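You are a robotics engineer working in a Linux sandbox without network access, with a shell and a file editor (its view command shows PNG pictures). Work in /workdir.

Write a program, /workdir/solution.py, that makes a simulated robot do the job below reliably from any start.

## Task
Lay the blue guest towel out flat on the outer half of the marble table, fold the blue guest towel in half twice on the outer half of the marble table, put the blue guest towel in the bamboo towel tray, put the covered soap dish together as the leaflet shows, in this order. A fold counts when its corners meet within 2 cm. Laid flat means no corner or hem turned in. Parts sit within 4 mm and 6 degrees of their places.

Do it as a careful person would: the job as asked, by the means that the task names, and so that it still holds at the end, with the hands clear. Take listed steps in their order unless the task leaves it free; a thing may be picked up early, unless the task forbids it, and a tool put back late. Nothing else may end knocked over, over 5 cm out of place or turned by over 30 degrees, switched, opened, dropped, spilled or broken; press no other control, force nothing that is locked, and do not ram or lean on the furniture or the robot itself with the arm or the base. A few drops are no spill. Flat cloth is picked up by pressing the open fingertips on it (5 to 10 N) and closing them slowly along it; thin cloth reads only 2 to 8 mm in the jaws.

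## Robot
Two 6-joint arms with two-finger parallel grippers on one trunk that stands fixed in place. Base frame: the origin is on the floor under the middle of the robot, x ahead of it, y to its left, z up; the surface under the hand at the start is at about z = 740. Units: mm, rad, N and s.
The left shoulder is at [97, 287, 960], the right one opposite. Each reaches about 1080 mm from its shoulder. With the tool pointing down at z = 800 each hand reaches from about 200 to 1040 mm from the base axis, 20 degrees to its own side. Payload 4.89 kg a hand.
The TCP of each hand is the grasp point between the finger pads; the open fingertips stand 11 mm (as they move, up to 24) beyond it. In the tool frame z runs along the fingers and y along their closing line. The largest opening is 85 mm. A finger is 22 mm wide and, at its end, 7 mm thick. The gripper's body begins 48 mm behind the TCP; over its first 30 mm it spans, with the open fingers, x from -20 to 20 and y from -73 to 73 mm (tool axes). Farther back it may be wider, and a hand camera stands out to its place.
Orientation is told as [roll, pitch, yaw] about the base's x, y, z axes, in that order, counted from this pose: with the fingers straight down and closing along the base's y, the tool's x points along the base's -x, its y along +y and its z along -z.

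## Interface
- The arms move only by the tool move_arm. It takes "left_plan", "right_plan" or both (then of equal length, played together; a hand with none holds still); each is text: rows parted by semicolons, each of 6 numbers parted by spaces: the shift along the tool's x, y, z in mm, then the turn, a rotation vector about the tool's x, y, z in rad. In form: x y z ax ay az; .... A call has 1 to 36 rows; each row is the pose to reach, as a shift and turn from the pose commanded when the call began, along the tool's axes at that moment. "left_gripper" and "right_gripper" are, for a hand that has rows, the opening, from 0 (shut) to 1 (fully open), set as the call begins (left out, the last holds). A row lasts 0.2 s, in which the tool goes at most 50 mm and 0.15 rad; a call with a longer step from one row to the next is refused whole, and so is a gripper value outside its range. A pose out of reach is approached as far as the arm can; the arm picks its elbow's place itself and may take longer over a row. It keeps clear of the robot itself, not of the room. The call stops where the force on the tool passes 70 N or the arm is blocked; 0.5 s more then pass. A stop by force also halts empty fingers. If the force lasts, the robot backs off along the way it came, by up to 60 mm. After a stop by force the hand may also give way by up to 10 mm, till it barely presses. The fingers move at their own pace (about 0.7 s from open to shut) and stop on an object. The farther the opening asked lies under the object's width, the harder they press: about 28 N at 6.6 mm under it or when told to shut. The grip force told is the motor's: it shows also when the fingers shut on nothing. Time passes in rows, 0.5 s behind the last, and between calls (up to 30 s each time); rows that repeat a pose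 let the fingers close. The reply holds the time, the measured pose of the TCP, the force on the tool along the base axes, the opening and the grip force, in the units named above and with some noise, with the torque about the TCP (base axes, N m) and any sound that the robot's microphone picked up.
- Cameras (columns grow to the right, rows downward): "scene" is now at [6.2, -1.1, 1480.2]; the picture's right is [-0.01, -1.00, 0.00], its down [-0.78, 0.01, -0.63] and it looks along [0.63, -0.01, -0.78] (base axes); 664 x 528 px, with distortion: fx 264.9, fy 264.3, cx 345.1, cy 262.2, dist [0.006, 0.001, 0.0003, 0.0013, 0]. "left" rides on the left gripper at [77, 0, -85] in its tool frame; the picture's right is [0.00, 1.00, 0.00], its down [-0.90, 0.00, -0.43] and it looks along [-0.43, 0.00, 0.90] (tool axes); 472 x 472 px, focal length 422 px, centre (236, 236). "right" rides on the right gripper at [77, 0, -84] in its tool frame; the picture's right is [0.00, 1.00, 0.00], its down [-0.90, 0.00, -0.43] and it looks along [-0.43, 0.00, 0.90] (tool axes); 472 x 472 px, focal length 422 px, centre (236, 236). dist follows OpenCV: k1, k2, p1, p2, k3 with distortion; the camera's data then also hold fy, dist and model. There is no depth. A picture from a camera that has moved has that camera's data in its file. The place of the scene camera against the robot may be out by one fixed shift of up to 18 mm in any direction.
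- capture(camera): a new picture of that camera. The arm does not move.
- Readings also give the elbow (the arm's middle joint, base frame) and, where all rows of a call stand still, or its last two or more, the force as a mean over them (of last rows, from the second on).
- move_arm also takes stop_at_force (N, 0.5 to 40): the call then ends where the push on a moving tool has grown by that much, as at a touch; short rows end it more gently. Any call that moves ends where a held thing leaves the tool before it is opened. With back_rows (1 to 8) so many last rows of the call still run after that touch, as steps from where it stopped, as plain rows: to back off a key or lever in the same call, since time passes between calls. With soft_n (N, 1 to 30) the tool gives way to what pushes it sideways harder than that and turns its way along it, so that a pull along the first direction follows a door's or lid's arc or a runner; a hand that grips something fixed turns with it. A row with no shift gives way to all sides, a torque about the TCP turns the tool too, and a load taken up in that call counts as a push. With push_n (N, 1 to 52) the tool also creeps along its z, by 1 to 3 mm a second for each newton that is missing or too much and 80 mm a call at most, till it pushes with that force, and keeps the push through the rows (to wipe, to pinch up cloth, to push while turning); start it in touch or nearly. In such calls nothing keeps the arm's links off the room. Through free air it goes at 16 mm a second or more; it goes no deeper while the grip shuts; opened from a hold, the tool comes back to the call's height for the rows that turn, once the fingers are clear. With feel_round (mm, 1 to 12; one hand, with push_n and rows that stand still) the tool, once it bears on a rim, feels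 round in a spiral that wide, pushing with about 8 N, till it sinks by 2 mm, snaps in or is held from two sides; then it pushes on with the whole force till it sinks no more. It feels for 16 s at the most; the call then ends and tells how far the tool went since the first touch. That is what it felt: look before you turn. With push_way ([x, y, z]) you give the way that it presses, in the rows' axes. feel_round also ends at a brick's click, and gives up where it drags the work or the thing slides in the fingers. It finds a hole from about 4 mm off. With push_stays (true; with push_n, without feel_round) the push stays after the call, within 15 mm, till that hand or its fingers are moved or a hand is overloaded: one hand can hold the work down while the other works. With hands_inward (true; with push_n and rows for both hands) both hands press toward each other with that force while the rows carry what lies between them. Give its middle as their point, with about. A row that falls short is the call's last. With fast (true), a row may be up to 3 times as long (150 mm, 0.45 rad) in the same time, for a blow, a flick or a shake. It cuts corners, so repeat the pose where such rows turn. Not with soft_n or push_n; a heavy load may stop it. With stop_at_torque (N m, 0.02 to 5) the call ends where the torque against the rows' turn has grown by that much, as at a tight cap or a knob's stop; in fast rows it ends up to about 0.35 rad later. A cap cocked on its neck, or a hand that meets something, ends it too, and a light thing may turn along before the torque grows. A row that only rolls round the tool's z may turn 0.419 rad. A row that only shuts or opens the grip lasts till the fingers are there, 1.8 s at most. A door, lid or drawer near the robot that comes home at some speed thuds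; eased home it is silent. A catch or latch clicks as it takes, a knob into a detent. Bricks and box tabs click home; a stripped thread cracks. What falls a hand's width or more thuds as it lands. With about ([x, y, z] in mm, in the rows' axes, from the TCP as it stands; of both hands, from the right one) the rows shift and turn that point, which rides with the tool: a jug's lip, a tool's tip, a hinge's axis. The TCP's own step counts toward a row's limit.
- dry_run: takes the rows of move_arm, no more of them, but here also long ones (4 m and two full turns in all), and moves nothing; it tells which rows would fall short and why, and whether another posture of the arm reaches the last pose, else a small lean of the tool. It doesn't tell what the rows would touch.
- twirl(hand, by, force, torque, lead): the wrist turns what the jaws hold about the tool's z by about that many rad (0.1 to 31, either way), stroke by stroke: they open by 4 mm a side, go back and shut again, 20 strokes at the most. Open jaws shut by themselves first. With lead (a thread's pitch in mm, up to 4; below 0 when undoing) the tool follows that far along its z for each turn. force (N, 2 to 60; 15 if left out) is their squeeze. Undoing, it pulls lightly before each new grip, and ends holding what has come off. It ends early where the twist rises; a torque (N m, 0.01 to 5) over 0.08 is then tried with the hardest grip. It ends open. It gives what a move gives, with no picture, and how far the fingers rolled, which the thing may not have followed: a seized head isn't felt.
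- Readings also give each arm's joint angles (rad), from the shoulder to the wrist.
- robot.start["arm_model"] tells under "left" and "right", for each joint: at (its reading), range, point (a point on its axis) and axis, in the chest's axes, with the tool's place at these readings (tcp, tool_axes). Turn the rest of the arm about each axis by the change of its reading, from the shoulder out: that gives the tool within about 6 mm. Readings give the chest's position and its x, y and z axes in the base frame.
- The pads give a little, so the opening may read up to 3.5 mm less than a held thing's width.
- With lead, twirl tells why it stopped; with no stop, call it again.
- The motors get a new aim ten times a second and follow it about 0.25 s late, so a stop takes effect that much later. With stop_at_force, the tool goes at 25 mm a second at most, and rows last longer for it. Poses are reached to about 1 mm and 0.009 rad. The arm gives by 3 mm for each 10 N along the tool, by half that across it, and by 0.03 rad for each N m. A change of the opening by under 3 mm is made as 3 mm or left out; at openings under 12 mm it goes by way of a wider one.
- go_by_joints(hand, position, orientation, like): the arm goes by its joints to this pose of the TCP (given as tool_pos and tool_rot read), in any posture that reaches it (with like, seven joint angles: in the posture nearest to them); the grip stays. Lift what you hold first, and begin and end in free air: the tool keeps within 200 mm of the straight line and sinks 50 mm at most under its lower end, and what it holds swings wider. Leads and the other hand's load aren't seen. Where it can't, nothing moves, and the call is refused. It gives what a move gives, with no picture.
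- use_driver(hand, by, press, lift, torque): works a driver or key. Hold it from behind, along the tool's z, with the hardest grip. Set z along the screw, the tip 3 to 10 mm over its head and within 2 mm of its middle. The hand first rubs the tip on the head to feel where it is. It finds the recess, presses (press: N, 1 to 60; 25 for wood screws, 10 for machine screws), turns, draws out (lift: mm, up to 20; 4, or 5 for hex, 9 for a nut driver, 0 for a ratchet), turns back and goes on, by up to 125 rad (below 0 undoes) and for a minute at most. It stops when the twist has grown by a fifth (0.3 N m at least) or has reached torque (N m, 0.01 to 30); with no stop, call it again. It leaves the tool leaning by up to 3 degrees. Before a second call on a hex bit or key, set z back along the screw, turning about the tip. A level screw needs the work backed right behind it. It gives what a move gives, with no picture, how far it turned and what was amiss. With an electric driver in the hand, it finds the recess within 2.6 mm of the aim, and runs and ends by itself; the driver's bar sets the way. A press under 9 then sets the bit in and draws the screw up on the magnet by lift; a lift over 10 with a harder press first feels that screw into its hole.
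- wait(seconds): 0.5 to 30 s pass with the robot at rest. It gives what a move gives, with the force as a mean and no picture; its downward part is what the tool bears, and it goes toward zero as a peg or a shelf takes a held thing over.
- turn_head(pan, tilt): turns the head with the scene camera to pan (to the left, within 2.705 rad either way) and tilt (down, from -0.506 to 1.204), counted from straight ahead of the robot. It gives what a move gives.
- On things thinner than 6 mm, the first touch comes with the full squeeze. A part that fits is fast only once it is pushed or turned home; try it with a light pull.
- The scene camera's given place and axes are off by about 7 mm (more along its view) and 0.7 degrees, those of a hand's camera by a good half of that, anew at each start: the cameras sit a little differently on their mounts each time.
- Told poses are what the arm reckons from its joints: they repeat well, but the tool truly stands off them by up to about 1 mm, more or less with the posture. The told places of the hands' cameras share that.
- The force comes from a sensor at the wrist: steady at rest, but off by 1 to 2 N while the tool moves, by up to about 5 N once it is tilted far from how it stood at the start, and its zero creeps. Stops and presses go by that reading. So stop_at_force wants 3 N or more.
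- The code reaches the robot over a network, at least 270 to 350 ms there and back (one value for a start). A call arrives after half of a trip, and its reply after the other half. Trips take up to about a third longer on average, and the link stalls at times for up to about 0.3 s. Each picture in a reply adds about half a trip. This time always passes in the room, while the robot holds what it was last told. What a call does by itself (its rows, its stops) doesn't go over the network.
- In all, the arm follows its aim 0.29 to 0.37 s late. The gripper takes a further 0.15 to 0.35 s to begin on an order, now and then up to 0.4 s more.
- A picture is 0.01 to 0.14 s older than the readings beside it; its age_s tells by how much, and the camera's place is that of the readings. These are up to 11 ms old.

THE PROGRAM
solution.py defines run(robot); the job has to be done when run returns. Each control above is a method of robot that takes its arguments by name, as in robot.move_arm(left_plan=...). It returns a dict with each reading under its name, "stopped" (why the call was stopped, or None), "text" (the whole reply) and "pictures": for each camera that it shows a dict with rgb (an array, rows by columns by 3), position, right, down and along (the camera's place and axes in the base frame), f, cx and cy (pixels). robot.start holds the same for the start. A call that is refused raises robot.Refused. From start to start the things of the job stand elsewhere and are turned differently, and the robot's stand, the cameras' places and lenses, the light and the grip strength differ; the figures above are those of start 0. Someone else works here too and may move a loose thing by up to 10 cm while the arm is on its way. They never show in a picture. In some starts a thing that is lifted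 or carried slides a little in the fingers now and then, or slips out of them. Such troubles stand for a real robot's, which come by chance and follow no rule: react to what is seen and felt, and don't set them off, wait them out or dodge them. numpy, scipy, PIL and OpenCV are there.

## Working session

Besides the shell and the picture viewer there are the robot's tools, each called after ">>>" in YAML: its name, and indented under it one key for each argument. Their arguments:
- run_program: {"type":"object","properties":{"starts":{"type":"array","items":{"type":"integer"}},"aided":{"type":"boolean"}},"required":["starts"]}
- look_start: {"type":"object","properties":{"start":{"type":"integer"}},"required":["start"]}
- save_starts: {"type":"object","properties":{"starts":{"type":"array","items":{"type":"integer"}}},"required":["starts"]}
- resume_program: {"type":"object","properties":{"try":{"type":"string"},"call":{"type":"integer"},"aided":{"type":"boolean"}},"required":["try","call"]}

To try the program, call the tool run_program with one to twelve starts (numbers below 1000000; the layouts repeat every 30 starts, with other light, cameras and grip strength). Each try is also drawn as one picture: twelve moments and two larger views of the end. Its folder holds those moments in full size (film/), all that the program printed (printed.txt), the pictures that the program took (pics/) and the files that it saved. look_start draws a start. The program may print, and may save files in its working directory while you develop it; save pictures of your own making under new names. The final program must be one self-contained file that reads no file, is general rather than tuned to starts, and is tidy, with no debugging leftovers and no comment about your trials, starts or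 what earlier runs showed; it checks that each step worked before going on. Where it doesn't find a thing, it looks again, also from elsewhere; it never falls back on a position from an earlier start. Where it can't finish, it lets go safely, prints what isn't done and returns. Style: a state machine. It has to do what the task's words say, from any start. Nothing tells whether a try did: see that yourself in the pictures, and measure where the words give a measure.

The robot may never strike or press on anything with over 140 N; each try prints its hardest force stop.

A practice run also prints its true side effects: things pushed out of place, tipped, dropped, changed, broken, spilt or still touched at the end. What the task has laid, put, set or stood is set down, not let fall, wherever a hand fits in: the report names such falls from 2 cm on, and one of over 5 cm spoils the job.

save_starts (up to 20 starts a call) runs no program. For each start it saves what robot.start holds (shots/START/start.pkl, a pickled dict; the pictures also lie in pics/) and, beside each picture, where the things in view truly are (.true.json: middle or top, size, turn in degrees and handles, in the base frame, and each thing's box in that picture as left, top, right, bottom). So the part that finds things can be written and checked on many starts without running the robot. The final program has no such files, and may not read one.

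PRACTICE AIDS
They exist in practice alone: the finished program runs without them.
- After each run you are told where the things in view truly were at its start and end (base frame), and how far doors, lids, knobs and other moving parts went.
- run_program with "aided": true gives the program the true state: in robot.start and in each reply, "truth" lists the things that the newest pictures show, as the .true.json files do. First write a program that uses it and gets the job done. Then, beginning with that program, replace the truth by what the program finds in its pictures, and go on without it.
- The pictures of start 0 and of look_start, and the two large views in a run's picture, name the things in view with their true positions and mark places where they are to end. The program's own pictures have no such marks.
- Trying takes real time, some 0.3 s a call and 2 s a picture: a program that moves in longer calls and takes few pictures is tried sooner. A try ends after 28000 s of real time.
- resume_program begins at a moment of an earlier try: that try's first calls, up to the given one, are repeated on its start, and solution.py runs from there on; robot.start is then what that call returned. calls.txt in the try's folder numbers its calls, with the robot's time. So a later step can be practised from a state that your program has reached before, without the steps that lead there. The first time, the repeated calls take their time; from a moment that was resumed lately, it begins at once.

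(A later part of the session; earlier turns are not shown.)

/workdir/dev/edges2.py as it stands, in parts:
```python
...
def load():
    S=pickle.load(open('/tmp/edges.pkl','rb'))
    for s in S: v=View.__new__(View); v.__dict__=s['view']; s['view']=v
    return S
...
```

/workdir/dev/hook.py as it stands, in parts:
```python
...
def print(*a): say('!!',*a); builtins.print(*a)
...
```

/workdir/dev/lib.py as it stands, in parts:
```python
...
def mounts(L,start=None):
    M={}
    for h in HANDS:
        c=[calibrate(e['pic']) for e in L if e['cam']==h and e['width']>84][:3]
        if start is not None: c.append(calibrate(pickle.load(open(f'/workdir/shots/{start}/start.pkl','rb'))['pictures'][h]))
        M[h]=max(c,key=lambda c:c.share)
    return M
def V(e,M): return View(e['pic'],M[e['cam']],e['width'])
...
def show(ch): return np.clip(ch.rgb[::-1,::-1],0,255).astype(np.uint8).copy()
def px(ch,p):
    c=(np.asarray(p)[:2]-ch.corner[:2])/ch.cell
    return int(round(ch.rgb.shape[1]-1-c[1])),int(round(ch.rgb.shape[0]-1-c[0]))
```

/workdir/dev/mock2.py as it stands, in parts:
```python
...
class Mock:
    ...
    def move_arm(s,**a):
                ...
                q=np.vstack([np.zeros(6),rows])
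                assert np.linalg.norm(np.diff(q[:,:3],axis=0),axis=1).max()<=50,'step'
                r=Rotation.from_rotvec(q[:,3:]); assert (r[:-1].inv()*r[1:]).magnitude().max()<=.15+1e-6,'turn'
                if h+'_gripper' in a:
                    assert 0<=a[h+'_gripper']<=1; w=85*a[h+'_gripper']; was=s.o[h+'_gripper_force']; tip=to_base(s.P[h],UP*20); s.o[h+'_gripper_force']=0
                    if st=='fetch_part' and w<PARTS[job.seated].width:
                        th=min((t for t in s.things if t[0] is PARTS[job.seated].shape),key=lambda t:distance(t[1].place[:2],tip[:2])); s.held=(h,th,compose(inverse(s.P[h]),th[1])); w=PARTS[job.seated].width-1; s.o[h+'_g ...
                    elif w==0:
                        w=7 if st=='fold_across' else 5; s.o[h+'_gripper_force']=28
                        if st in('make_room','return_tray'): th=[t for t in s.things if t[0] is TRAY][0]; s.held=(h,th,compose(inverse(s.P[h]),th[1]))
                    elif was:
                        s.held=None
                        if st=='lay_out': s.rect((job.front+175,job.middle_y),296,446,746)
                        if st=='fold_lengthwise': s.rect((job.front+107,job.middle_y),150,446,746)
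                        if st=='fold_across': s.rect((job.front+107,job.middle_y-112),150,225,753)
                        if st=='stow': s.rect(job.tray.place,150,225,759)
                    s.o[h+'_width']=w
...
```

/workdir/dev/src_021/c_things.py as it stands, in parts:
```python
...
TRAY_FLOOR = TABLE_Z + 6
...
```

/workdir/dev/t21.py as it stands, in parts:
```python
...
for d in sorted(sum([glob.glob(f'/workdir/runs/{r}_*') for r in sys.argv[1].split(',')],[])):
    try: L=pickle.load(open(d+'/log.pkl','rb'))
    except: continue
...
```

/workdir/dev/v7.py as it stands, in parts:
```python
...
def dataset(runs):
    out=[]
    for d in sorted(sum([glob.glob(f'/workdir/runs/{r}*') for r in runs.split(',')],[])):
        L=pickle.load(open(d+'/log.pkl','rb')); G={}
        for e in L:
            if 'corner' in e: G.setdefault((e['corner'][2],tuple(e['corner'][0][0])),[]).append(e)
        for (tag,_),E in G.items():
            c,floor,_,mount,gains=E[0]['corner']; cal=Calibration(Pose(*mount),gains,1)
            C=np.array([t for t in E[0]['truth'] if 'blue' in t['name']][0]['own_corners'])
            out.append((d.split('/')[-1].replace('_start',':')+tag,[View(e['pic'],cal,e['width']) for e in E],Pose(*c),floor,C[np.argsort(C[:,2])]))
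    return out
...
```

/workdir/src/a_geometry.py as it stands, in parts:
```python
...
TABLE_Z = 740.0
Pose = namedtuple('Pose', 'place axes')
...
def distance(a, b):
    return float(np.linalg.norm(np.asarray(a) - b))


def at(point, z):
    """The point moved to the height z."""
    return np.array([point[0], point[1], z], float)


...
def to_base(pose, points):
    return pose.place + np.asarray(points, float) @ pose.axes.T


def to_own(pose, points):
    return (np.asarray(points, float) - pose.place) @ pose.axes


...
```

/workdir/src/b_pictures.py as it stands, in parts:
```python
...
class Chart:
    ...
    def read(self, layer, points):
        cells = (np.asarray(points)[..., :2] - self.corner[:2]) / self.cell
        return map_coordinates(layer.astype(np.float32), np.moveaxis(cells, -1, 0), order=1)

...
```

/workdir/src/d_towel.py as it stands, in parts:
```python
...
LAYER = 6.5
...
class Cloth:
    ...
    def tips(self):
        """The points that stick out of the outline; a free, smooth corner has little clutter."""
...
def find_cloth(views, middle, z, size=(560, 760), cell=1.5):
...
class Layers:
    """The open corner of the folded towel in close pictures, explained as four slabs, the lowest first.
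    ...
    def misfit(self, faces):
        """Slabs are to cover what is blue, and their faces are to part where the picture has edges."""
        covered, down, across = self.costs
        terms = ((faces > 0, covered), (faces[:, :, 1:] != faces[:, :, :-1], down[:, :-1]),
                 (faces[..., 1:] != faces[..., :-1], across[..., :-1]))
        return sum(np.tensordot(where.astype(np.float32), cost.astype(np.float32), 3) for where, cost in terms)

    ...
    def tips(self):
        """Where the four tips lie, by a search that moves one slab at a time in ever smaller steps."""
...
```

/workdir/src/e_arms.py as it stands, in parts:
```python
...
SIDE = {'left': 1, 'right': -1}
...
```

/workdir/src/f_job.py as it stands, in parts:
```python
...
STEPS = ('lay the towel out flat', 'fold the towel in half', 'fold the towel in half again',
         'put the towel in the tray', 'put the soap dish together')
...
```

```bash
cd /workdir/dev && cat > f10.py <<'E'
import sys,re,glob,numpy as np
num=lambda s:[float(x) for x in re.findall(r'-?[\d.]+',s)]
S=[];K=[]
for r in sys.argv[1:]:
  for d in sorted(glob.glob(f'/workdir/runs/{r}_*')):
    try: T=open(d+'/log.txt').read()
    except: continue
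    for m in re.finditer(r'NOTE left strip (.*)\n +NOTE right strip (.*)\n(?:.*striplength (.*)\n)?RESULT F1 left \[(.*?)\] right \[(.*?)\] base \[(.*?)\] \[(.*?)\]',T):
        l,rr=num(m.group(1)),num(m.group(2)); a,b=np.array(num(m.group(4))),np.array(num(m.group(5))); al=np.array(num(m.group(6)))-num(m.group(7)); al=al[:2]/np.linalg.norm(al[:2]); ac=np.array([al[1],-al[0]])
        if abs(a[0])>100: continue
        ln=num(m.group(3))[0] if m.group(3) else 0
        S+=[(a[:2]@ac,a[:2]@al,l[-1],l[-2],ln,d[-11:]+'L'),(b[:2]@ac,b[:2]@al,rr[-1],rr[-2],ln,d[-11:]+'R')]
    for m in re.finditer(r'RESULT (F2|stow) (.*) base.*spread (\d+)\n +stack ([\d.]+) ([\d.]+)',T):
        K.append((int(m.group(3)),float(m.group(4)),float(m.group(5)),m.group(1),d[-11:],m.group(2)))
S.sort()
for s in S[:10]+S[-22:]: print('x %5.1f y %5.1f width %5.1f flaw %4.1f len %5.1f %s'%s)
A=np.array([s[:5] for s in S]); print(len(A),'width pct',np.percentile(A[:,2],[1,5,25,50,75,90,95,99]),'y pct',np.percentile(A[:,1],[1,5,25,50,75,95]))
print('widest');  [print('x %5.1f y %5.1f width %5.1f flaw %4.1f len %5.1f %s'%s) for s in sorted(S,key=lambda s:-s[2])[:16]]
K.sort()
for k in K:
    if 19<k[0]<100 or k[0]<20 and (k[2]>156 or k[1]>233): print(k)
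print(len(K))
E
python3 f10.py 021 025 027 028 029
```

```text
x -13.4 y -15.7 width 148.4 flaw 12.7 len 448.7 029_start58L
x -13.3 y -16.8 width 151.0 flaw 14.9 len 455.2 021_start33L
x -10.6 y -16.6 width 149.0 flaw 12.1 len 454.2 021_start51L
x  -9.2 y -13.9 width 148.2 flaw 12.2 len 457.9 027_start53L
x  -8.7 y -10.5 width 149.0 flaw 14.2 len 442.2 021_start42L
x  -8.3 y -14.4 width 149.1 flaw 11.6 len 449.9 021_start49L
x  -7.9 y -12.0 width 146.0 flaw 11.0 len 458.3 029_start63L
x  -7.2 y -12.5 width 144.8 flaw  9.2 len 456.7 021_start47L
x  -6.8 y -16.5 width 143.7 flaw  8.1 len 452.1 029_start51L
x  -6.5 y -10.3 width 146.5 flaw  6.2 len 452.9 021_start33R
x   0.9 y  -7.0 width 145.1 flaw  5.3 len 445.1 025_start36R
x   1.0 y -14.0 width 144.7 flaw  2.8 len 451.3 029_start60L
x   1.1 y -16.0 width 143.0 flaw  3.1 len 453.0 025_start40R
x   1.4 y -14.1 width 142.2 flaw  3.8 len 459.9 021_start44R
x   1.4 y  -5.9 width 140.9 flaw  8.9 len 452.1 029_start51R
x   1.7 y -13.9 width 142.8 flaw  6.8 len 458.9 021_start45R
x   1.9 y -12.9 width 145.1 flaw  4.1 len 455.5 029_start63L
x   2.5 y -15.9 width 142.9 flaw  4.0 len 456.3 027_start53L
x   2.5 y -11.9 width 146.4 flaw  1.9 len 452.9 029_start65L
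x   2.9 y  -9.0 width 144.3 flaw  2.8 len 445.1 025_start36L
x   3.0 y -11.0 width 142.0 flaw  5.6 len 458.3 029_start63R
x   3.1 y -13.0 width 144.0 flaw  5.1 len 453.4 029_start57L
x   3.3 y -16.9 width 143.7 flaw  4.0 len 457.1 025_start53L
x   3.3 y -16.9 width 145.4 flaw  4.0 len 459.6 027_start53L
x   3.7 y -19.1 width 142.5 flaw  5.8 len 463.5 025_start39R
x   3.9 y  -7.1 width 142.9 flaw  2.5 len 433.9 021_start34L
x   3.9 y  -5.0 width 143.7 flaw  5.4 len 450.4 029_start61R
x   4.1 y -12.0 width 144.0 flaw  3.1 len 457.1 029_start64L
x   6.8 y -12.6 width 144.0 flaw  5.4 len 459.2 021_start37R
x  11.2 y  -9.8 width 143.0 flaw 11.0 len 459.8 021_start33R
x  18.5 y  -2.9 width 149.5 flaw  3.9 len 442.3 029_start59L
x  19.3 y  -1.9 width 150.1 flaw  4.6 len 447.5 029_start59L
104 width pct [141.415 142.    143.1   144.    145.    147.07  148.925 150.082] y pct [-18.0685928  -16.90889011 -14.52397037 -12.25260528 -10.05928571
  -5.00637243]
widest
x -13.3 y -16.8 width 151.0 flaw 14.9 len 455.2 021_start33L
x  19.3 y  -1.9 width 150.1 flaw  4.6 len 447.5 029_start59L
x  18.5 y  -2.9 width 149.5 flaw  3.9 len 442.3 029_start59L
x  -8.3 y -14.4 width 149.1 flaw 11.6 len 449.9 021_start49L
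x -10.6 y -16.6 width 149.0 flaw 12.1 len 454.2 021_start51L
x  -8.7 y -10.5 width 149.0 flaw 14.2 len 442.2 021_start42L
x  -4.2 y -12.9 width 148.5 flaw 11.9 len 446.4 029_start33L
x -13.4 y -15.7 width 148.4 flaw 12.7 len 448.7 029_start58L
x  -9.2 y -13.9 width 148.2 flaw 12.2 len 457.9 027_start53L
x  -4.7 y  -7.2 width 147.3 flaw 12.4 len 450.4 029_start51L
x  -4.7 y  -7.2 width 147.1 flaw  3.5 len 452.4 025_start41R
x  -6.3 y -13.9 width 147.0 flaw  8.0 len 463.5 025_start39L
x  -6.5 y -10.3 width 146.5 flaw  6.2 len 452.9 021_start33R
x   2.5 y -11.9 width 146.4 flaw  1.9 len 452.9 029_start65L
x  -7.9 y -12.0 width 146.0 flaw 11.0 len 458.3 029_start63L
x  -2.2 y  -9.0 width 146.0 flaw  5.8 len 452.4 021_start51L
(12, 227.5, 156.3, 'F2', '025_start55', '[ -3 -12   6] [  1 -12  12] [-3 -2 20]')
(13, 225.3, 157.4, 'stow', '029_start60', '[ -1 -11   5] [ 3 -9 11] [-4  2 20]')
(15, 230.7, 156.2, 'F2', '021_start51', '[-1 -7  7] [ 6 -7 14] [ 7  6 16]')
(15, 231.2, 159.8, 'F2', '021_start49', '[ -2 -12   6] [  9 -12  11] [ 7 -3 18]')
(15, 235.6, 157.1, 'F2', '021_start33', '[  8 -12   1] [  8 -13   7] [10 -1 20]')
(16, 233.4, 152.3, 'F2', '025_start56', '[ -2 -16   4] [ -1 -16  10] [ 3 -3 19]')
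(16, 234.4, 150.1, 'F2', '029_start62', '[ -2 -16   5] [ -1 -16  11] [ 4 -6 20]')
(17, 229.1, 156.5, 'F2', '029_start63', '[-2 -9  7] [  8 -15  10] [ 2  0 18]')
(18, 227.3, 157.7, 'F2', '021_start33', '[ -8 -10   7] [  4 -10  12] [ 6  2 19]')
(18, 227.9, 156.8, 'stow', '025_start36', '[ 5 -8  4] [ 1 -2 10] [-5  7 17]')
(20, 223.0, 154.8, 'stow', '021_start34', '[ -1 -12   6] [ 13 -15  11] [ 3  2 24]')
(20, 228.9, 154.7, 'stow', '025_start35', '[ 0 -9  6] [ 3 -5 14] [-10   8  23]')
(20, 229.2, 150.1, 'F2', '025_start40', '[  1 -16   8] [ -1 -13  14] [ 6  3 26]')
(20, 232.4, 152.9, 'stow', '021_start43', '[-3 -9  5] [ -9 -10  10] [-16   6  19]')
(20, 234.7, 153.2, 'F2', '021_start33', '[  1 -13   3] [  1 -15  12] [13  1 22]')
(21, 228.9, 150.9, 'stow', '021_start37', '[ 2 -9  8] [ 6 -9 13] [11 10 29]')
(21, 230.6, 149.9, 'stow', '021_start31', '[ -4 -20   6] [ -3 -21  12] [-2 -6 20]')
(21, 233.3, 148.7, 'stow', '021_start33', '[  4 -16   0] [  5 -20  11] [11 -5 21]')
(23, 228.6, 158.1, 'F2', '029_start51', '[ -4 -12   9] [  5 -11  14] [12  5 25]')
(24, 221.1, 154.1, 'stow', '021_start46', '[  2 -15   6] [ 14 -19  10] [ 10 -10  18]')
(30, 230.3, 159.9, 'F2', '029_start59', '[-3  0  9] [21 -7 19] [ 2 16 15]')
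(33, 219.0, 158.0, 'stow', '021_start44', '[  3 -26   4] [  8 -32   8] [  4 -16  18]')
(33, 228.9, 152.8, 'F2', '021_start37', '[  2 -12   8] [  6 -10  15] [13 19 35]')
(36, 226.0, 155.0, 'stow', '029_start59', '[-5  3  6] [21  0 19] [-10  18  19]')
(36, 235.0, 152.0, 'F2', '027_start53', '[ -2 -12  10] [12 -2 16] [17 19 24]')
88
```

```bash
cd /workdir && sed -n '/^find_dish/,$p' runs/029_start63/log.txt | awk '/^check_part/{c++} c>=2 && c<3' | cut -c1-175 | head -70; echo ======; sed -n '/^recover/,$p' runs/029_start57/log.txt | cut -c1-175 | head -75
```

```text
check_part (call 285)
  286 598.0  3 l [519.4 538.3 880.2] F[0 0 0] g0 w85.1  
    fit SOAP [519.1 580.5 789.4] yaw -179.2 tilt 1.7 q 0.98 d [ 0.3 -0.4  0.3]
        true [520.0, 579.0, 789.0] -180.0 0 err [-0.9  1.5  0.4]
    fit DISH [519.6 556.  758.1] yaw 90.4 tilt 0.2 q 1.00 d [-0.5 -0.2 -0.1]
        true [520.0, 555.0, 758.0] -90.0 0 err [-0.4  1.   0.1]
fetch_part (call 287)
  288 600.8  6 l [327.6 502.3 868.4] F[-1  0  0] g0 w85.1  
    fit SOAP [328.9 451.3 753.4] yaw -163.8 tilt 14.5 q 0.99 d [-0.8  2.3 -4.8]
        true [329.0, 451.0, 756.0] -164.0 15 err [-0.1  0.3 -2.6]
  290 602.9  3 l [330.6 452.2 855.3] F[0 0 0] g0 w85.1  
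    fit SOAP [328.8 452.1 754.6] yaw -163.5 tilt 14.7 q 0.95 d [-0.4 -0.8  1.1]
        true [329.0, 451.0, 756.0] -164.0 15 err [-0.2  1.1 -1.4]
  292 604.8  2 l [334.8 449.  805.8] F[-1 -1  1] g0 w58.3  
  293 607.1  7 l [331.8 450.7 770.5] F[0 0 1] g0 w58.3 stop_at_force 
  294 608.7  1 l [331.7 450.7 770.9] F[0 0 1] g39 w50.4  
  295 610.2  1 l [331.8 450.7 771. ] F[0 0 1] g0 w58.0  
  296 611.8  3 l [335.5 448.4 815.4] F[0 0 0] g0 w58.0  
look_for_part (call 296)
  297 613.2  2 l [335.5 448.7 880.2] F[0 0 0] g0 w58.0  
  298 616.3 11 l [ 384.8  556.  1249.8] F[-1  0  0] g0 w84.7  
fetch_part (call 299)
  300 620.4 11 l [328.6 502.1 869.3] F[0 0 0] g0 w84.7  
    fit SOAP [330.3 451.9 753.7] yaw -163.1 tilt 16.0 q 0.99 d [-0.8  1.9 -4.5]
        true [331.0, 452.0, 757.0] -164.0 16 err [-0.7 -0.1 -3.3]
  302 622.5  3 l [333.4 452.9 855.5] F[0 0 1] g0 w84.7  
    fit SOAP [330.3 452.1 754.3] yaw -163.1 tilt 15.8 q 0.88 d [-0.2 -0.3  0.6]
        true [331.0, 452.0, 757.0] -164.0 16 err [-0.7  0.1 -2.7]
  304 625.0  2 l [335.6 448.7 805. ] F[-1  0  1] g0 w58.0  
  305 627.4  7 l [332.7 451.1 770.1] F[0 0 1] g0 w58.0 stop_at_force 
  306 628.9  1 l [332.8 451.  770.5] F[0 0 2] g40 w50.4  
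  307 630.5  1 l [332.8 451.  770.5] F[0 0 1] g0 w58.0  
  308 632.0  3 l [336.5 447.7 814.9] F[0 0 0] g0 w58.0  
look_for_part (call 308)
  309 633.4  2 l [336.5 447.7 878.9] F[0 0 0] g0 w58.0  
  310 636.5 11 l [ 384.7  556.4 1249.2] F[ 0 -1  0] g0 w84.7  
fetch_part (call 311)
  312 640.6 11 l [330.5 501.7 870. ] F[0 0 0] g0 w84.7  
    fit SOAP [331.9 452.5 754.1] yaw -163.0 tilt 16.5 q 1.00 d [-1.   1.9 -4.3]
        true [332.0, 452.0, 757.0] -163.0 17 err [-0.1  0.5 -2.9]
  314 642.8  3 l [335.  453.6 856.3] F[0 0 0] g0 w84.7  
    fit SOAP [331.7 453.1 755.1] yaw -162.9 tilt 16.8 q 0.95 d [-0.3 -0.6  1. ]
        true [332.0, 452.0, 757.0] -163.0 17 err [-0.3  1.1 -1.9]
  316 645.3  2 l [337.6 449.  806.5] F[0 0 0] g0 w52.8  
  317 647.6  7 l [336.2 450.7 779.2] F[0 0 0] g0 w52.8 stop_at_force stopped in row 7 (left hand): the force on the tool changed by as much as was asked; the commanded pose no
  318 648.8  1 l [335.9 450.4 779.5] F[-1  0  0] g0 w52.8  
  319 650.4  3 l [338.8 448.2 824.2] F[-1  0  0] g0 w52.8  
look_for_part (call 319)
  320 651.7  2 l [338.8 447.8 880.2] F[0 0 0] g0 w52.8  
  321 654.9 11 l [ 384.1  615.9 1250.4] F[0 0 0] g0 w84.7  
fetch_part (call 322)
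  323 658.6 10 l [335.8 502.6 870.6] F[0 0 1] g0 w84.7  
    fit SOAP [338.3 451.  752.5] yaw -161.5 tilt 13.9 q 1.00 d [-0.4  3.1 -5.8]
        true [338.0, 452.0, 757.0] -162.0 16 err [ 0.3 -1.  -4.5]
  325 660.8  3 l [338.  453.8 853.6] F[0 0 1] g0 w84.7  
    fit SOAP [337.9 452.2 754.6] yaw -162.3 tilt 15.5 q 0.95 d [-0.2 -1.6  1.7]
        true [338.0, 452.0, 757.0] -162.0 16 err [-0.1  0.2 -2.4]
  327 662.9  3 l [342.1 437.6 804.1] F[-1  0  1] g0 w61.9  
  328 665.2  7 l [339.4 448.  770.6] F[ 0 -1  1] g0 w61.9 stop_at_force 
  329 667.0  1 l [339.4 448.  770.9] F[ 0 -1  1] g39 w47.7  
place_part (call 329)
  330 670.7 14 l [521.4 508.  830.4] F[0 0 0] g38 w47.7  
    fit SOAP [520.6 508.7 814.3] yaw -179.7 tilt 1.0 q 0.96 d [-0.1  0.2  0.4]
        true [521.0, 508.0, 816.0] -180.0 2 err [-0.4  0.7 -1.7]
    fit SOAP [520.6 508.7 814.2] yaw -179.7 tilt 1.0 q 0.96 d [-0.1  0.3  8.3]
        true [521.0, 508.0, 816.0] -180.0 2 err [-0.4  0.7 -1.8]
    fit DISH [519.4 556.5 758. ] yaw 90.4 tilt 0.2 q 0.99 d [ 0.  -0.  -0.1]
        true [520.0, 555.0, 758.0] -90.0 0 err [-0.6  1.5  0. ]
  332 673.2  5 l [520.8 532.8 815. ] F[ 0 -1  0] g39 w47.7  
  333 675.2  5 l [520.7 532.7 803.7] F[0 0 0] g39 w47.7 stop_at_force 
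======
recover (call 147)
  148 308.1  2 l [496.  507.3 899.6] F[-1 -1 -1] g0 w36.0  
look_for_part (call 148)
  149 311.0  9 l [ 433.9  505.4 1250. ] F[ 0 -1  0] g0 w85.2  
fetch_part (call 150)
  151 315.0 10 l [474.6 505.8 870.1] F[ 0 -1  0] g0 w85.2  
    fit SOAP [477.  455.9 759.8] yaw -92.7 tilt 0.9 q 0.72 d [-0.5  1.2  1.1]
        true [478.0, 455.0, 759.0] -93.0 0 err [-1.   0.9  0.8]
  153 317.3  3 l [476.6 455.2 860.9] F[ 0  0 -1] g0 w85.2  
    fit SOAP [477.7 455.1 758.4] yaw -93.3 tilt 2.2 q 0.66 d [ 0.7  0.8 -1.4]
        true [478.0, 455.0, 759.0] -93.0 0 err [-0.3  0.1 -0.6]
  155 319.6  3 l [506.5 399.9 865. ] F[0 0 0] g0 w85.2  
    fit SOAP [477.7 455.4 759.3] yaw -93.0 tilt 6.4 q 0.70 d [-0.3 -0.   0.9]
        true [478.0, 455.0, 759.0] -93.0 0 err [-0.3  0.4  0.3]
  157 322.9  3 l [477.3 455.6 810.7] F[ 0 -1  0] g0 w58.4  
  158 324.3  7 l [477.7 456.  808.6] F[1 0 1] g1 w58.8 stop_at_force stopped in row 3 (left hand): the force on the tool changed by as much as was asked; the commanded pose no
  159 325.5  1 l [477.5 456.  808.8] F[0 0 0] g0 w58.4  
  160 327.2  3 l [477.  455.5 853.4] F[ 0  0 -1] g0 w58.4  
look_for_part (call 160)
  161 328.4  1 l [476.7 455.5 880.1] F[ 0  0 -1] g0 w58.4  
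  162 331.4 10 l [ 434.4  507.2 1249.4] F[-1  0 -1] g0 w85.2  
fetch_part (call 163)
  164 335.4 10 l [475.4 504.2 870.1] F[ 0 -1  0] g0 w85.2  
    fit SOAP [477.3 455.7 759.2] yaw -92.2 tilt 1.4 q 0.77 d [-0.7  1.1  0.5]
        true [478.0, 455.0, 759.0] -93.0 0 err [-0.7  0.7  0.2]
  166 337.6  3 l [476.  455.5 860.6] F[ 0  0 -1] g0 w85.2  
    fit SOAP [477.7 455.1 758.2] yaw -92.7 tilt 1.7 q 0.65 d [ 0.6  0.4 -0.9]
        true [478.0, 455.0, 759.0] -93.0 0 err [-0.3  0.1 -0.8]
  168 339.9  3 l [506.7 400.3 865. ] F[0 0 0] g0 w85.2  
    fit SOAP [477.7 455.3 759.3] yaw -92.7 tilt 7.1 q 0.61 d [-0.2 -0.1  1. ]
        true [478.0, 455.0, 759.0] -93.0 0 err [-0.3  0.3  0.3]
  170 347.2 22 l [477.2 455.5 811.1] F[1 0 2] g1 w53.6  
  171 348.6  7 l [478.  455.8 810.6] F[ 1 -1  3] g0 w53.6 stop_at_force stopped in row 3 (left hand): the force on the tool changed by as much as was asked; the commanded pose
  172 349.8  1 l [478.2 455.4 810.3] F[0 1 2] g0 w53.6  
  173 351.4  3 l [477.2 455.  854.8] F[ 0 -1 -1] g0 w53.2  
look_for_part (call 173)
  174 352.6  1 l [477.3 455.2 879.5] F[ 0 -1 -1] g0 w53.2  
  175 358.2 23 l [ 436.   565.3 1248.8] F[ 0 -1  0] g0 w85.2  
fetch_part (call 176)
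  177 362.2 10 l [474.  504.9 870.3] F[ 0 -2 -1] g0 w85.2  
    fit SOAP [477.2 455.1 758.9] yaw -93.2 tilt 1.8 q 0.79 d [-1.1  1.   0.3]
        true [478.0, 454.0, 759.0] -93.0 0 err [-0.8  1.1 -0.1]
  179 364.5  3 l [476.2 454.3 859.9] F[ 0  0 -1] g0 w85.2  
    fit SOAP [478.  454.2 757.6] yaw -93.2 tilt 4.8 q 0.62 d [ 0.8  0.8 -1.4]
        true [478.0, 454.0, 759.0] -93.0 0 err [-0.   0.2 -1.4]
  181 366.8  3 l [506.2 397.9 864.3] F[ 0  0 -1] g0 w85.2  
    fit SOAP [477.7 454.7 759. ] yaw -92.6 tilt 6.6 q 0.65 d [-0.5 -0.4  1.4]
        true [478.0, 454.0, 759.0] -93.0 0 err [-0.3  0.7  0. ]
  183 370.2  3 l [477.7 455.2 809.6] F[ 0 -1 -1] g0 w62.4  
  184 371.7  7 l [478.5 455.3 806.5] F[1 0 2] g0 w62.4 stop_at_force stopped in row 3 (left hand): the force on the tool changed by as much as was asked; the commanded pose no
  185 373.0  1 l [478.5 455.5 806.8] F[0 0 0] g0 w62.4  
  186 374.6  3 l [477.5 455.2 851.2] F[ 0 -1 -1] g0 w62.4  
look_for_part (call 186)
  187 375.8  1 l [477.6 455.2 879.8] F[ 0 -1  0] g0 w62.4  
  188 378.8 10 l [ 432.4  447.4 1249.7] F[ 0 -1 -1] g0 w85.2  
fetch_part (call 189)
  190 382.7 10 l [474.7 504.1 870.1] F[ 0 -1 -1] g0 w85.2  
    fit SOAP [477.1 454.9 759.5] yaw -93.5 tilt 1.9 q 0.80 d [-0.8  1.2  0.6]
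        true [478.0, 454.0, 759.0] -93.0 0 err [-0.9  0.9  0.5]
  192 384.9  3 l [476.6 454.6 860.9] F[0 0 0] g0 w85.2  
    fit SOAP [477.8 454.1 758.2] yaw -93.5 tilt 3.9 q 0.71 d [ 0.7  0.7 -1.3]
        true [478.0, 454.0, 759.0] -93.0 0 err [-0.2  0.1 -0.8]
  194 387.5  2 l [476.5 453.8 809.5] F[ 0 -1  1] g0 w58.4  
  195 388.9  7 l [477.3 454.  809.1] F[ 0 -1  2] g1 w58.4 stop_at_force stopped in row 3 (left hand): the force on the tool changed by as much as was asked; the commanded pose
  196 390.1  1 l [477.1 454.1 809.1] F[ 0 -1  2] g0 w58.4  
  197 391.7  3 l [476.6 452.9 853.4] F[ 0 -1  0] g0 w58.4  
look_for_part (call 197)
  198 393.0  1 l [476.3 454.1 879.4] F[ 0 -1 -1] g0 w58.4  
  199 396.0 10 l [ 434.   507.4 1249. ] F[ 0 -1 -1] g0 w85.2  
fetch_part (call 200)
  201 399.9 10 l [474.9 557.4 871.1] F[ 0 -1  0] g0 w85.2  
    fit SOAP [477.8 505.8 771.9] yaw -43.0 tilt 24.6 q 1.00 d [ 0.5 -0.4 12.1]
        true [478.0, 506.0, 769.0] -43.0 24 err [-0.2 -0.2  2.9]
  203 402.1  3 l [477.1 501.  873.5] F[ 0 -1 -1] g0 w85.2  
    fit SOAP [478.1 505.4 769.9] yaw -43.0 tilt 20.3 q 0.77 d [-0.1  0.6 -1.9]
```

```bash
cd /workdir/dev && cat > t22.py <<'E'
from v7 import *
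import os
def sp(C): return max(distance(a[:2],b[:2]) for a in C for b in C)
if not os.path.exists('/tmp/ds.pkl'):
    D=[]
    for name,views,c,floor,C in dataset('022,023,024,025,026,027,028,029'):
        if len(views)<3: continue
        corner=Pose(at(to_base(c,(-6,-8,0)),floor),c.axes); l=Layers(views[:3],corner); D.append((name,l.__dict__,to_own(corner,C)))
    pickle.dump(D,open('/tmp/ds.pkl','wb'))
D=pickle.load(open('/tmp/ds.pkl','rb'))
def ev(cls,verbose=False,only=None):
    R=[]; t0=time.time()
    for name,d,T in D:
        if sp(T)>60 or only and not any(o in name for o in only): continue
        l=cls.__new__(cls); l.__dict__.update(d); X=l.tips(); err=X-T[:,:2]; err-=np.median(err,0)
        R.append((sp(T),sp(X)))
        if verbose or abs(sp(X)-sp(T))>3: print('%-11s true %4.1f est %4.1f'%(name,sp(T),sp(X)),' '.join('%3.0f %3.0f,'%tuple(r) for r in err),'|',' '.join('%3.0f %3.0f %2.0f,'%tuple(r) for r in T))
    R=np.array(R); g=R[:,0]<22; e=R[g,1]-R[g,0]
    print(len(R),'good: bias %.1f sd %.1f'%(e.mean(),e.std()),'false alarms',((R[:,0]<19)&(R[:,1]>19.6)).sum(),'missed',((R[:,0]>20.5)&(R[:,1]<19.6)).sum(),'t %.1f'%((time.time()-t0)/len(R)),flush=True)
if __name__=='__main__':
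    A=np.array([T for _,_,T in D if sp(T)<22]); print(len(D),len(A)); print(A.mean(0),A.std(0),np.diff(A,axis=1).std(0))
    ev(Layers)
E
python3 t22.py
```

```text
52 48
[[ 1.89 11.14  2.88]
 [ 1.65  1.29  9.15]
 [ 2.53  2.52 15.27]
 [ 1.44 14.05 22.46]] [[3.04 4.06 1.33]
 [3.34 2.91 1.97]
 [3.42 3.45 2.8 ]
 [2.76 3.59 2.26]] [[3.26 3.73 1.66]
 [4.5  3.68 2.22]
 [5.02 5.5  2.23]]
025:56tray  true 18.7 est 13.9   2  -5,  -1   0,  -1  -0,   1   1, |  -3  23  3,   1   5  8,   1   5 14,  -0  18 22,
029:59F2    true 29.8 est 12.6   1   9,   2  -3,  -1 -19, -23   3, |  -1   3  3,  -4   2 12,  -1  19 18,  21  -2 22,
029:59tray  true 35.8 est 15.0  -1   6,   1  -6,   5 -19, -31  10, |  10  -1  3,   5   2  9,  -0  17 22,  31  -1 22,
029:62F2    true 16.1 est 12.0  -1  -5,   0   0,  -0  -0,   1   0, |   2  16  3,   1  -0  8,   2  -0 14,   6  10 23,
029:63F2    true 17.0 est 20.1  -0   5,   0  -1,  -1   1,   0  -1, |  -3  16  3,  -5   7 10,   5   1 13,  -1  16 21,
51 good: bias -0.2 sd 1.5 false alarms 1 missed 2 t 2.3
```

```bash
cd /workdir/dev && cat > t23.py <<'E'
from t22 import *
class L2(Layers):
    HEAVY=2.0; W=3; STEPS=(12,12,8,5,3,2,1.2); ZS=(0.5,1,1.5,2.5); DZ=0.8
    def oddness(self, stacks):
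        off = stacks - self.USUAL
        terms = (np.diff(off[..., :2], axis=1) / ((4, 5), (9, 9), (8, 5)), off[..., 2] / self.ZS, off[..., 3:] / 0.1)
        h=self.HEAVY
        return sum((h*np.log1p(term ** 2/h)).reshape(len(off), -1).sum(1) for term in terms)
    def search(self,slabs,steps,scatter):
        for step in steps:
            for index in (3, 2, 1, 0):
                trials = np.tile(slabs, (400, 1, 1))
                trials[1:, index] += scatter.normal(0, (step, step, self.DZ, 0.06, 0.06), (399, 5))
                rest = np.max([self.faces(other, slabs[[other]]) for other in range(4) if other != index], 0)
                faces = np.maximum(self.faces(index, trials[:, index]), rest)
                cost=self.misfit(faces) + self.W * self.oddness(trials); slabs = trials[np.argmin(cost)]
        return slabs,cost.min()
    def tips(self): return self.search(self.USUAL,self.STEPS,np.random.default_rng(0))[0][:,:2]
if __name__=='__main__':
  for name,d,T in D:
    if ':59' in name or '56tray' in name:
        l=L2.__new__(L2); l.__dict__.update(d); print(name,T.round().tolist())
        for seed in range(3):
            s,c=l.search(l.USUAL,l.STEPS,np.random.default_rng(seed)); print('  free %.0f odd %.0f'%(c,3*l.oddness(s[None])[0]),s[:,:3].round().tolist())
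        for order in ([0,1,2,3],[0,1,3,2]):
            s,c=l.search(np.c_[T[order],np.zeros((4,2))],(2,2,1.2,1),np.random.default_rng(0)); print('  true %.0f odd %.0f'%(c,3*l.oddness(s[None])[0]),s.round(1).tolist())
E
python3 t23.py
```

```text
025:56tray [[-3.0, 23.0, 3.0], [1.0, 5.0, 8.0], [1.0, 5.0, 14.0], [-0.0, 18.0, 22.0]]
  free -974 odd 7 [[-0.0, 17.0, 3.0], [1.0, 4.0, 10.0], [1.0, 4.0, 15.0], [1.0, 17.0, 22.0]]
  free -997 odd 9 [[-2.0, 22.0, 3.0], [1.0, 4.0, 9.0], [1.0, 4.0, 15.0], [1.0, 18.0, 22.0]]
  free -984 odd 10 [[-2.0, 22.0, 3.0], [1.0, 5.0, 9.0], [1.0, 4.0, 15.0], [0.0, 18.0, 21.0]]
  true -991 odd 9 [[-2.8, 22.0, 3.0, 0.1, -0.0], [0.5, 6.1, 8.7, -0.0, -0.0], [1.0, 3.8, 14.6, -0.0, 0.1], [0.4, 17.7, 21.7, -0.0, 0.0]]
  true -897 odd 37 [[-2.5, 22.1, 2.7, 0.1, -0.0], [1.0, 4.9, 8.6, -0.0, 0.1], [0.6, 9.7, 15.7, -0.0, -0.0], [1.5, 4.1, 15.0, -0.0, 0.0]]
029:59F2 [[-1.0, 3.0, 3.0], [-4.0, 2.0, 12.0], [-1.0, 19.0, 18.0], [21.0, -2.0, 22.0]]
  free -1025 odd 37 [[0.0, 3.0, 3.0], [-0.0, 2.0, 9.0], [-2.0, 2.0, 11.0], [-3.0, 3.0, 21.0]]
  free -1054 odd 24 [[-0.0, 3.0, 3.0], [-1.0, 2.0, 9.0], [-4.0, 2.0, 13.0], [-4.0, 17.0, 24.0]]
  free -1108 odd 41 [[-0.0, 1.0, 3.0], [-2.0, 3.0, 10.0], [1.0, 16.0, 14.0], [-2.0, 18.0, 19.0]]
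  true -1055 odd 54 [[0.5, 3.5, 2.4, -0.0, -0.1], [-2.2, 2.7, 10.2, -0.0, -0.1], [-0.1, 16.3, 15.2, -0.1, 0.0], [14.9, -0.7, 21.7, 0.1, 0.0]]
  true -1070 odd 56 [[0.0, 2.3, 2.9, -0.1, -0.0], [-2.2, 2.7, 10.2, -0.0, -0.1], [15.2, -0.6, 21.7, -0.0, -0.1], [-2.4, 18.0, 18.8, -0.0, 0.1]]
029:59tray [[10.0, -1.0, 3.0], [5.0, 2.0, 9.0], [-0.0, 17.0, 22.0], [31.0, -1.0, 22.0]]
  free -931 odd 26 [[11.0, -1.0, 3.0], [5.0, 1.0, 9.0], [4.0, 3.0, 14.0], [1.0, 16.0, 23.0]]
  free -934 odd 23 [[11.0, -2.0, 3.0], [6.0, 2.0, 9.0], [5.0, 2.0, 14.0], [-1.0, 16.0, 22.0]]
  free -912 odd 27 [[10.0, -0.0, 3.0], [5.0, 1.0, 8.0], [5.0, 3.0, 14.0], [-0.0, 15.0, 22.0]]
  true -885 odd 72 [[10.6, -0.6, 2.7, -0.1, -0.0], [5.1, 1.4, 7.9, 0.0, -0.0], [-1.0, 15.2, 22.5, -0.0, 0.0], [28.9, -1.5, 22.3, 0.0, 0.0]]
  true -916 odd 57 [[10.6, -0.6, 2.7, -0.1, -0.0], [5.1, 1.4, 7.9, 0.0, -0.0], [29.0, -0.4, 21.0, -0.0, -0.0], [-0.7, 14.9, 22.5, -0.0, 0.0]]
```

```bash
cd /workdir/dev && cat > t24.py <<'E'
from lib import *
def hem(c,depth=24):
    light = np.log(c.chart.rgb[..., 1:].mean(-1) + 10)
    thin = np.clip(cv2.GaussianBlur(light, (0, 0), 1.5) - cv2.GaussianBlur(light, (0, 0), 0.6), -0.03, 0.03); best=(0,)
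    for angle in np.radians(np.arange(0, 180, 7.5)):
        x, y = int(round(15 * np.cos(angle))), int(round(15 * np.sin(angle)))
        line = cv2.line(np.zeros((31, 31), np.float32), (15 - x, 15 - y), (15 + x, 15 + y), 1)
        r=cv2.filter2D(thin * (c.depth > depth), -1, line / line.sum()); best=max(best,(r.max(),np.unravel_index(r.argmax(),r.shape)))
    return best
def sp(C): return max(distance(a[:2],b[:2]) for a in C for b in C)
R=[]
for d in sorted(sum([glob.glob(f'/workdir/runs/{r}_*') for r in ('021','025','027','029')],[])):
    L=pickle.load(open(d+'/log.pkl','rb')); M=None
    for i,e in enumerate(L):
        if e['tag'] in('fold_across','stow') and e['width']>84 and e['cam']=='right' and e['truth']:
            M=M or mounts(L); t=[t for t in e['truth'] if 'blue' in t['name']][0]; v=V(e,M)
            c=find_cloth([v],t['centre'],(TRAY_FLOOR if e['tag']=='stow' else TABLE_Z)+2*LAYER,(500,560),1.0)
            if not c: continue
            h=hem(c); im=show(c.chart); cv2.circle(im,px(c.chart,c.chart.points[h[1]]),9,(255,0,0))
            R.append((h[0],hem(c,17)[0],hem(c,28)[0],sp(np.array(t['own_corners'])),c.depth[h[1]],d[-11:],e['tag'],im[110:390,130:430]))
R.sort(key=lambda r:-r[0])
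for r in R[:12]: print('%.4f d17 %.4f d28 %.4f spread %.0f depth %.0f %s %s'%r[:7])
print('bad');
for r in R:
    if r[3]>21: print('%.4f d17 %.4f d28 %.4f spread %.0f depth %.0f %s %s'%r[:7])
print(len(R),np.percentile([r[0] for r in R if r[3]<21],[50,75,90,97]),np.percentile([r[1] for r in R if r[3]<21],[50,75,90,97]))
ims=[r[7] for r in R[:8]]+[r[7] for r in R if ':59' in r[5].replace('start',':')][-2:]
cv2.imwrite('a.png',np.vstack([np.hstack(ims[:5]),np.hstack(ims[5:10])])[...,::-1])
E
python3 t24.py; python3 - <<'E'
exec(open('/workdir/dev/f10.py').read().split('S.sort()')[0].replace('sys.argv[1:]',"['025','027','028','029']"))
for k in 'LR':
    A=np.array([s[:2] for s in S if s[5][-1]==k and abs(s[0])<16]); print(k,len(A),A.mean(0),A.std(0))
E
```

```text
0.0300 d17 0.0300 d28 0.0300 spread 207 depth 41 021_start34 fold_across
0.0300 d17 0.0300 d28 0.0299 spread 207 depth 34 021_start34 fold_across
0.0300 d17 0.0300 d28 0.0300 spread 151 depth 39 025_start32 fold_across
0.0300 d17 0.0300 d28 0.0300 spread 151 depth 50 025_start32 fold_across
0.0300 d17 0.0300 d28 0.0300 spread 20 depth 46 025_start35 stow
0.0300 d17 0.0300 d28 0.0300 spread 36 depth 35 027_start53 fold_across
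0.0300 d17 0.0300 d28 0.0300 spread 16 depth 50 029_start51 stow
0.0138 d17 0.0138 d28 0.0139 spread 18 depth 36 021_start33 fold_across
0.0132 d17 0.0132 d28 0.0098 spread 13 depth 39 025_start35 fold_across
0.0125 d17 0.0125 d28 0.0125 spread 13 depth 43 025_start55 stow
0.0120 d17 0.0132 d28 0.0107 spread 19 depth 40 029_start57 stow
0.0119 d17 0.0124 d28 0.0119 spread 16 depth 34 029_start33 fold_across
bad
0.0300 d17 0.0300 d28 0.0300 spread 207 depth 41 021_start34 fold_across
0.0300 d17 0.0300 d28 0.0299 spread 207 depth 34 021_start34 fold_across
0.0300 d17 0.0300 d28 0.0300 spread 151 depth 39 025_start32 fold_across
0.0300 d17 0.0300 d28 0.0300 spread 151 depth 50 025_start32 fold_across
0.0300 d17 0.0300 d28 0.0300 spread 36 depth 35 027_start53 fold_across
0.0097 d17 0.0300 d28 0.0099 spread 33 depth 39 021_start37 fold_across
0.0097 d17 0.0097 d28 0.0090 spread 21 depth 39 021_start37 stow
0.0094 d17 0.0094 d28 0.0094 spread 36 depth 50 029_start59 stow
0.0086 d17 0.0086 d28 0.0079 spread 21 depth 27 021_start31 stow
0.0081 d17 0.0081 d28 0.0079 spread 24 depth 28 021_start46 stow
0.0076 d17 0.0076 d28 0.0076 spread 23 depth 46 029_start51 fold_across
0.0071 d17 0.0082 d28 0.0070 spread 33 depth 28 021_start44 stow
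0.0053 d17 0.0235 d28 0.0042 spread 30 depth 27 029_start59 fold_across
87 [0.01 0.01 0.01 0.01] [0.01 0.01 0.01 0.03]
L 31 [ -2.20676905 -13.33394397] [4.21121531 2.33248449]
R 33 [ -0.71912387 -10.05192232] [2.00295728 3.85803398]
```

View /workdir/dev/a.png

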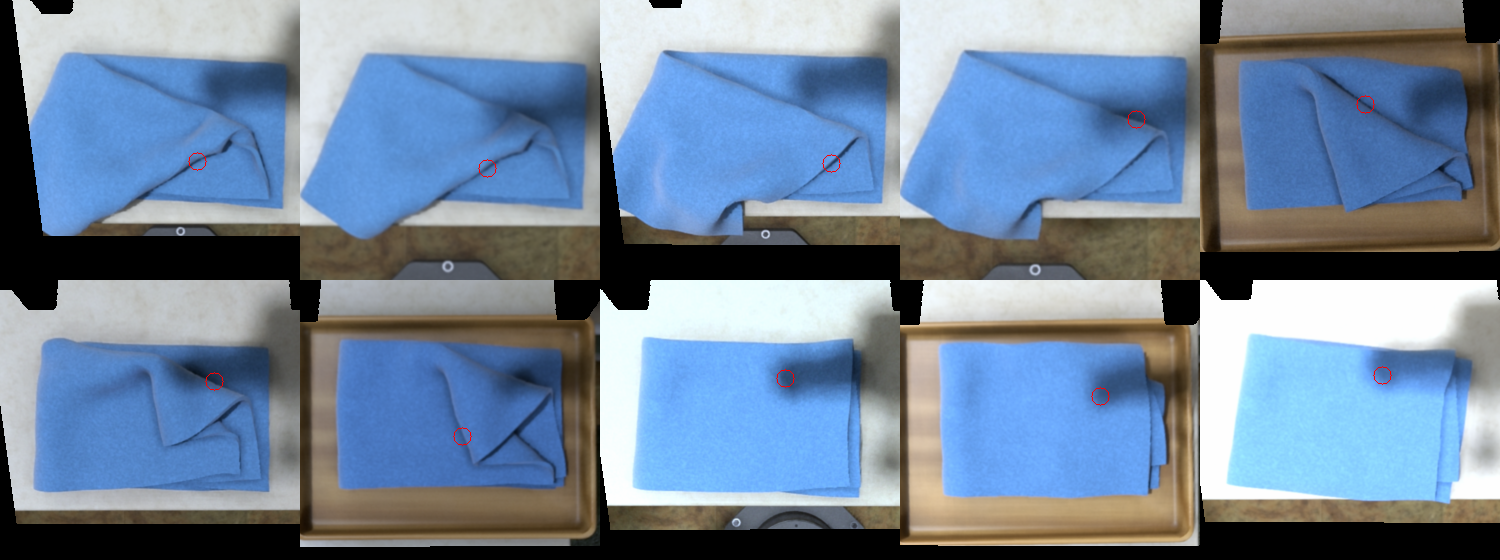

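```bash
cd /workdir/dev && cat > t25.py <<'E'
exec(open('t24.py').read().split('R=[]')[0])
R=[];S=[]; DS=(14,16,18,20)
for d in sorted(sum([glob.glob(f'/workdir/runs/{r}_*') for r in ('021','025','027','029')],[])):
    L=pickle.load(open(d+'/log.pkl','rb')); M=None
    for i,e in enumerate(L):
        if not e['truth'] or e['width']<84: continue
        t=[t for t in e['truth'] if 'blue' in t['name']]
        if not t: continue
        t=t[0]; C=np.array(t['own_corners'])
        if e['tag'] in('fold_across','stow') and e['cam']=='right':
            M=M or mounts(L); v=V(e,M)
            c=find_cloth([v],t['centre'],(TRAY_FLOOR if e['tag']=='stow' else TABLE_Z)+2*LAYER,(500,560),1.0)
            if c and sp(C)<60: R.append((*[hem(c,k)[0] for k in DS],sp(C),d[-11:],e['tag']))
        if e['tag']=='check_strip':
            M=M or mounts(L); v=V(e,M); P=C[np.argsort(-SIDE[e['cam']]*C[:,1])[:2]]; P=P[np.argsort(P[:,2])]
            c=find_cloth([v],P[0]+(95,0,0),TABLE_Z+1.5*LAYER,(420,320),1.0)
            if c: S.append((*[hem(c,k)[0] for k in DS],sp(P),d[-11:],e['cam']+str((P[1]-P[0])[:2])))
for X in (R,S):
    X.sort(key=lambda r:-sum(r[:4]))
    for r in X:
        if r[1]>0.015 or r[4]>19.2: print('%.4f %.4f %.4f %.4f spread %.0f %s %s'%r)
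    print(len(X))
E
python3 t25.py
```

```text
0.0300 0.0300 0.0300 0.0300 spread 20 025_start35 stow
0.0300 0.0300 0.0300 0.0300 spread 36 027_start53 fold_across
0.0300 0.0300 0.0300 0.0300 spread 16 029_start51 stow
0.0300 0.0300 0.0289 0.0128 spread 33 021_start37 fold_across
0.0300 0.0300 0.0273 0.0103 spread 18 025_start36 stow
0.0255 0.0243 0.0236 0.0212 spread 30 029_start59 fold_across
0.0300 0.0300 0.0149 0.0097 spread 16 029_start64 stow
0.0300 0.0288 0.0104 0.0104 spread 15 029_start33 stow
0.0232 0.0135 0.0132 0.0132 spread 19 029_start57 stow
0.0281 0.0118 0.0115 0.0115 spread 20 021_start33 fold_across
0.0143 0.0151 0.0150 0.0136 spread 20 021_start43 stow
0.0300 0.0113 0.0077 0.0071 spread 33 021_start44 stow
0.0231 0.0094 0.0094 0.0094 spread 36 029_start59 stow
0.0184 0.0097 0.0097 0.0097 spread 21 021_start37 stow
0.0220 0.0082 0.0082 0.0082 spread 20 021_start34 stow
0.0114 0.0114 0.0114 0.0114 spread 19 025_start39 stow
0.0107 0.0107 0.0107 0.0105 spread 21 021_start33 stow
0.0086 0.0086 0.0086 0.0086 spread 21 021_start31 stow
0.0091 0.0083 0.0079 0.0080 spread 20 025_start40 fold_across
0.0088 0.0083 0.0076 0.0076 spread 23 029_start51 fold_across
0.0081 0.0081 0.0081 0.0081 spread 24 021_start46 stow
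83
0.0300 0.0300 0.0300 0.0300 spread 19 029_start59 left[19. -4.]
0.0300 0.0300 0.0300 0.0300 spread 19 029_start59 left[18. -5.]
0.0295 0.0295 0.0295 0.0077 spread 11 029_start63 right[  3. -11.]
0.0300 0.0297 0.0178 0.0161 spread 16 021_start37 left[ -4. -16.]
0.0248 0.0248 0.0248 0.0153 spread 15 021_start33 right[ 11. -10.]
0.0300 0.0251 0.0161 0.0161 spread 11 025_start32 left[ -1. -11.]
0.0261 0.0174 0.0174 0.0174 spread 16 027_start53 left[  2. -16.]
0.0251 0.0186 0.0158 0.0156 spread 17 025_start53 left[  3. -17.]
0.0246 0.0187 0.0153 0.0153 spread 17 027_start53 left[  3. -17.]
0.0259 0.0173 0.0154 0.0149 spread 19 021_start33 left[ -5. -18.]
0.0190 0.0184 0.0169 0.0156 spread 15 029_start61 left[ -1. -15.]
0.0177 0.0177 0.0177 0.0163 spread 17 021_start45 left[ -3. -17.]
0.0176 0.0173 0.0173 0.0172 spread 16 025_start56 left[ -4. -16.]
0.0172 0.0172 0.0172 0.0172 spread 14 021_start31 left[ -7. -12.]
0.0168 0.0168 0.0168 0.0168 spread 12 025_start54 left[ -3. -12.]
0.0170 0.0170 0.0170 0.0155 spread 18 029_start51 left[ -8. -16.]
0.0167 0.0167 0.0167 0.0163 spread 9 021_start51 left[-2. -9.]
0.0167 0.0167 0.0167 0.0162 spread 15 021_start34 left[ -2. -15.]
0.0164 0.0164 0.0164 0.0164 spread 15 025_start39 left[ -6. -14.]
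0.0168 0.0161 0.0161 0.0161 spread 21 021_start33 left[-13. -17.]
0.0161 0.0161 0.0161 0.0161 spread 14 029_start33 left[ -4. -13.]
0.0160 0.0160 0.0160 0.0160 spread 20 021_start51 left[-10. -17.]
0.0157 0.0157 0.0157 0.0157 spread 12 029_start65 left[  2. -12.]
0.0142 0.0142 0.0142 0.0142 spread 21 029_start58 left[-13. -16.]
0.0041 0.0040 0.0031 0.0031 spread 19 025_start39 right[  4. -19.]
100
```

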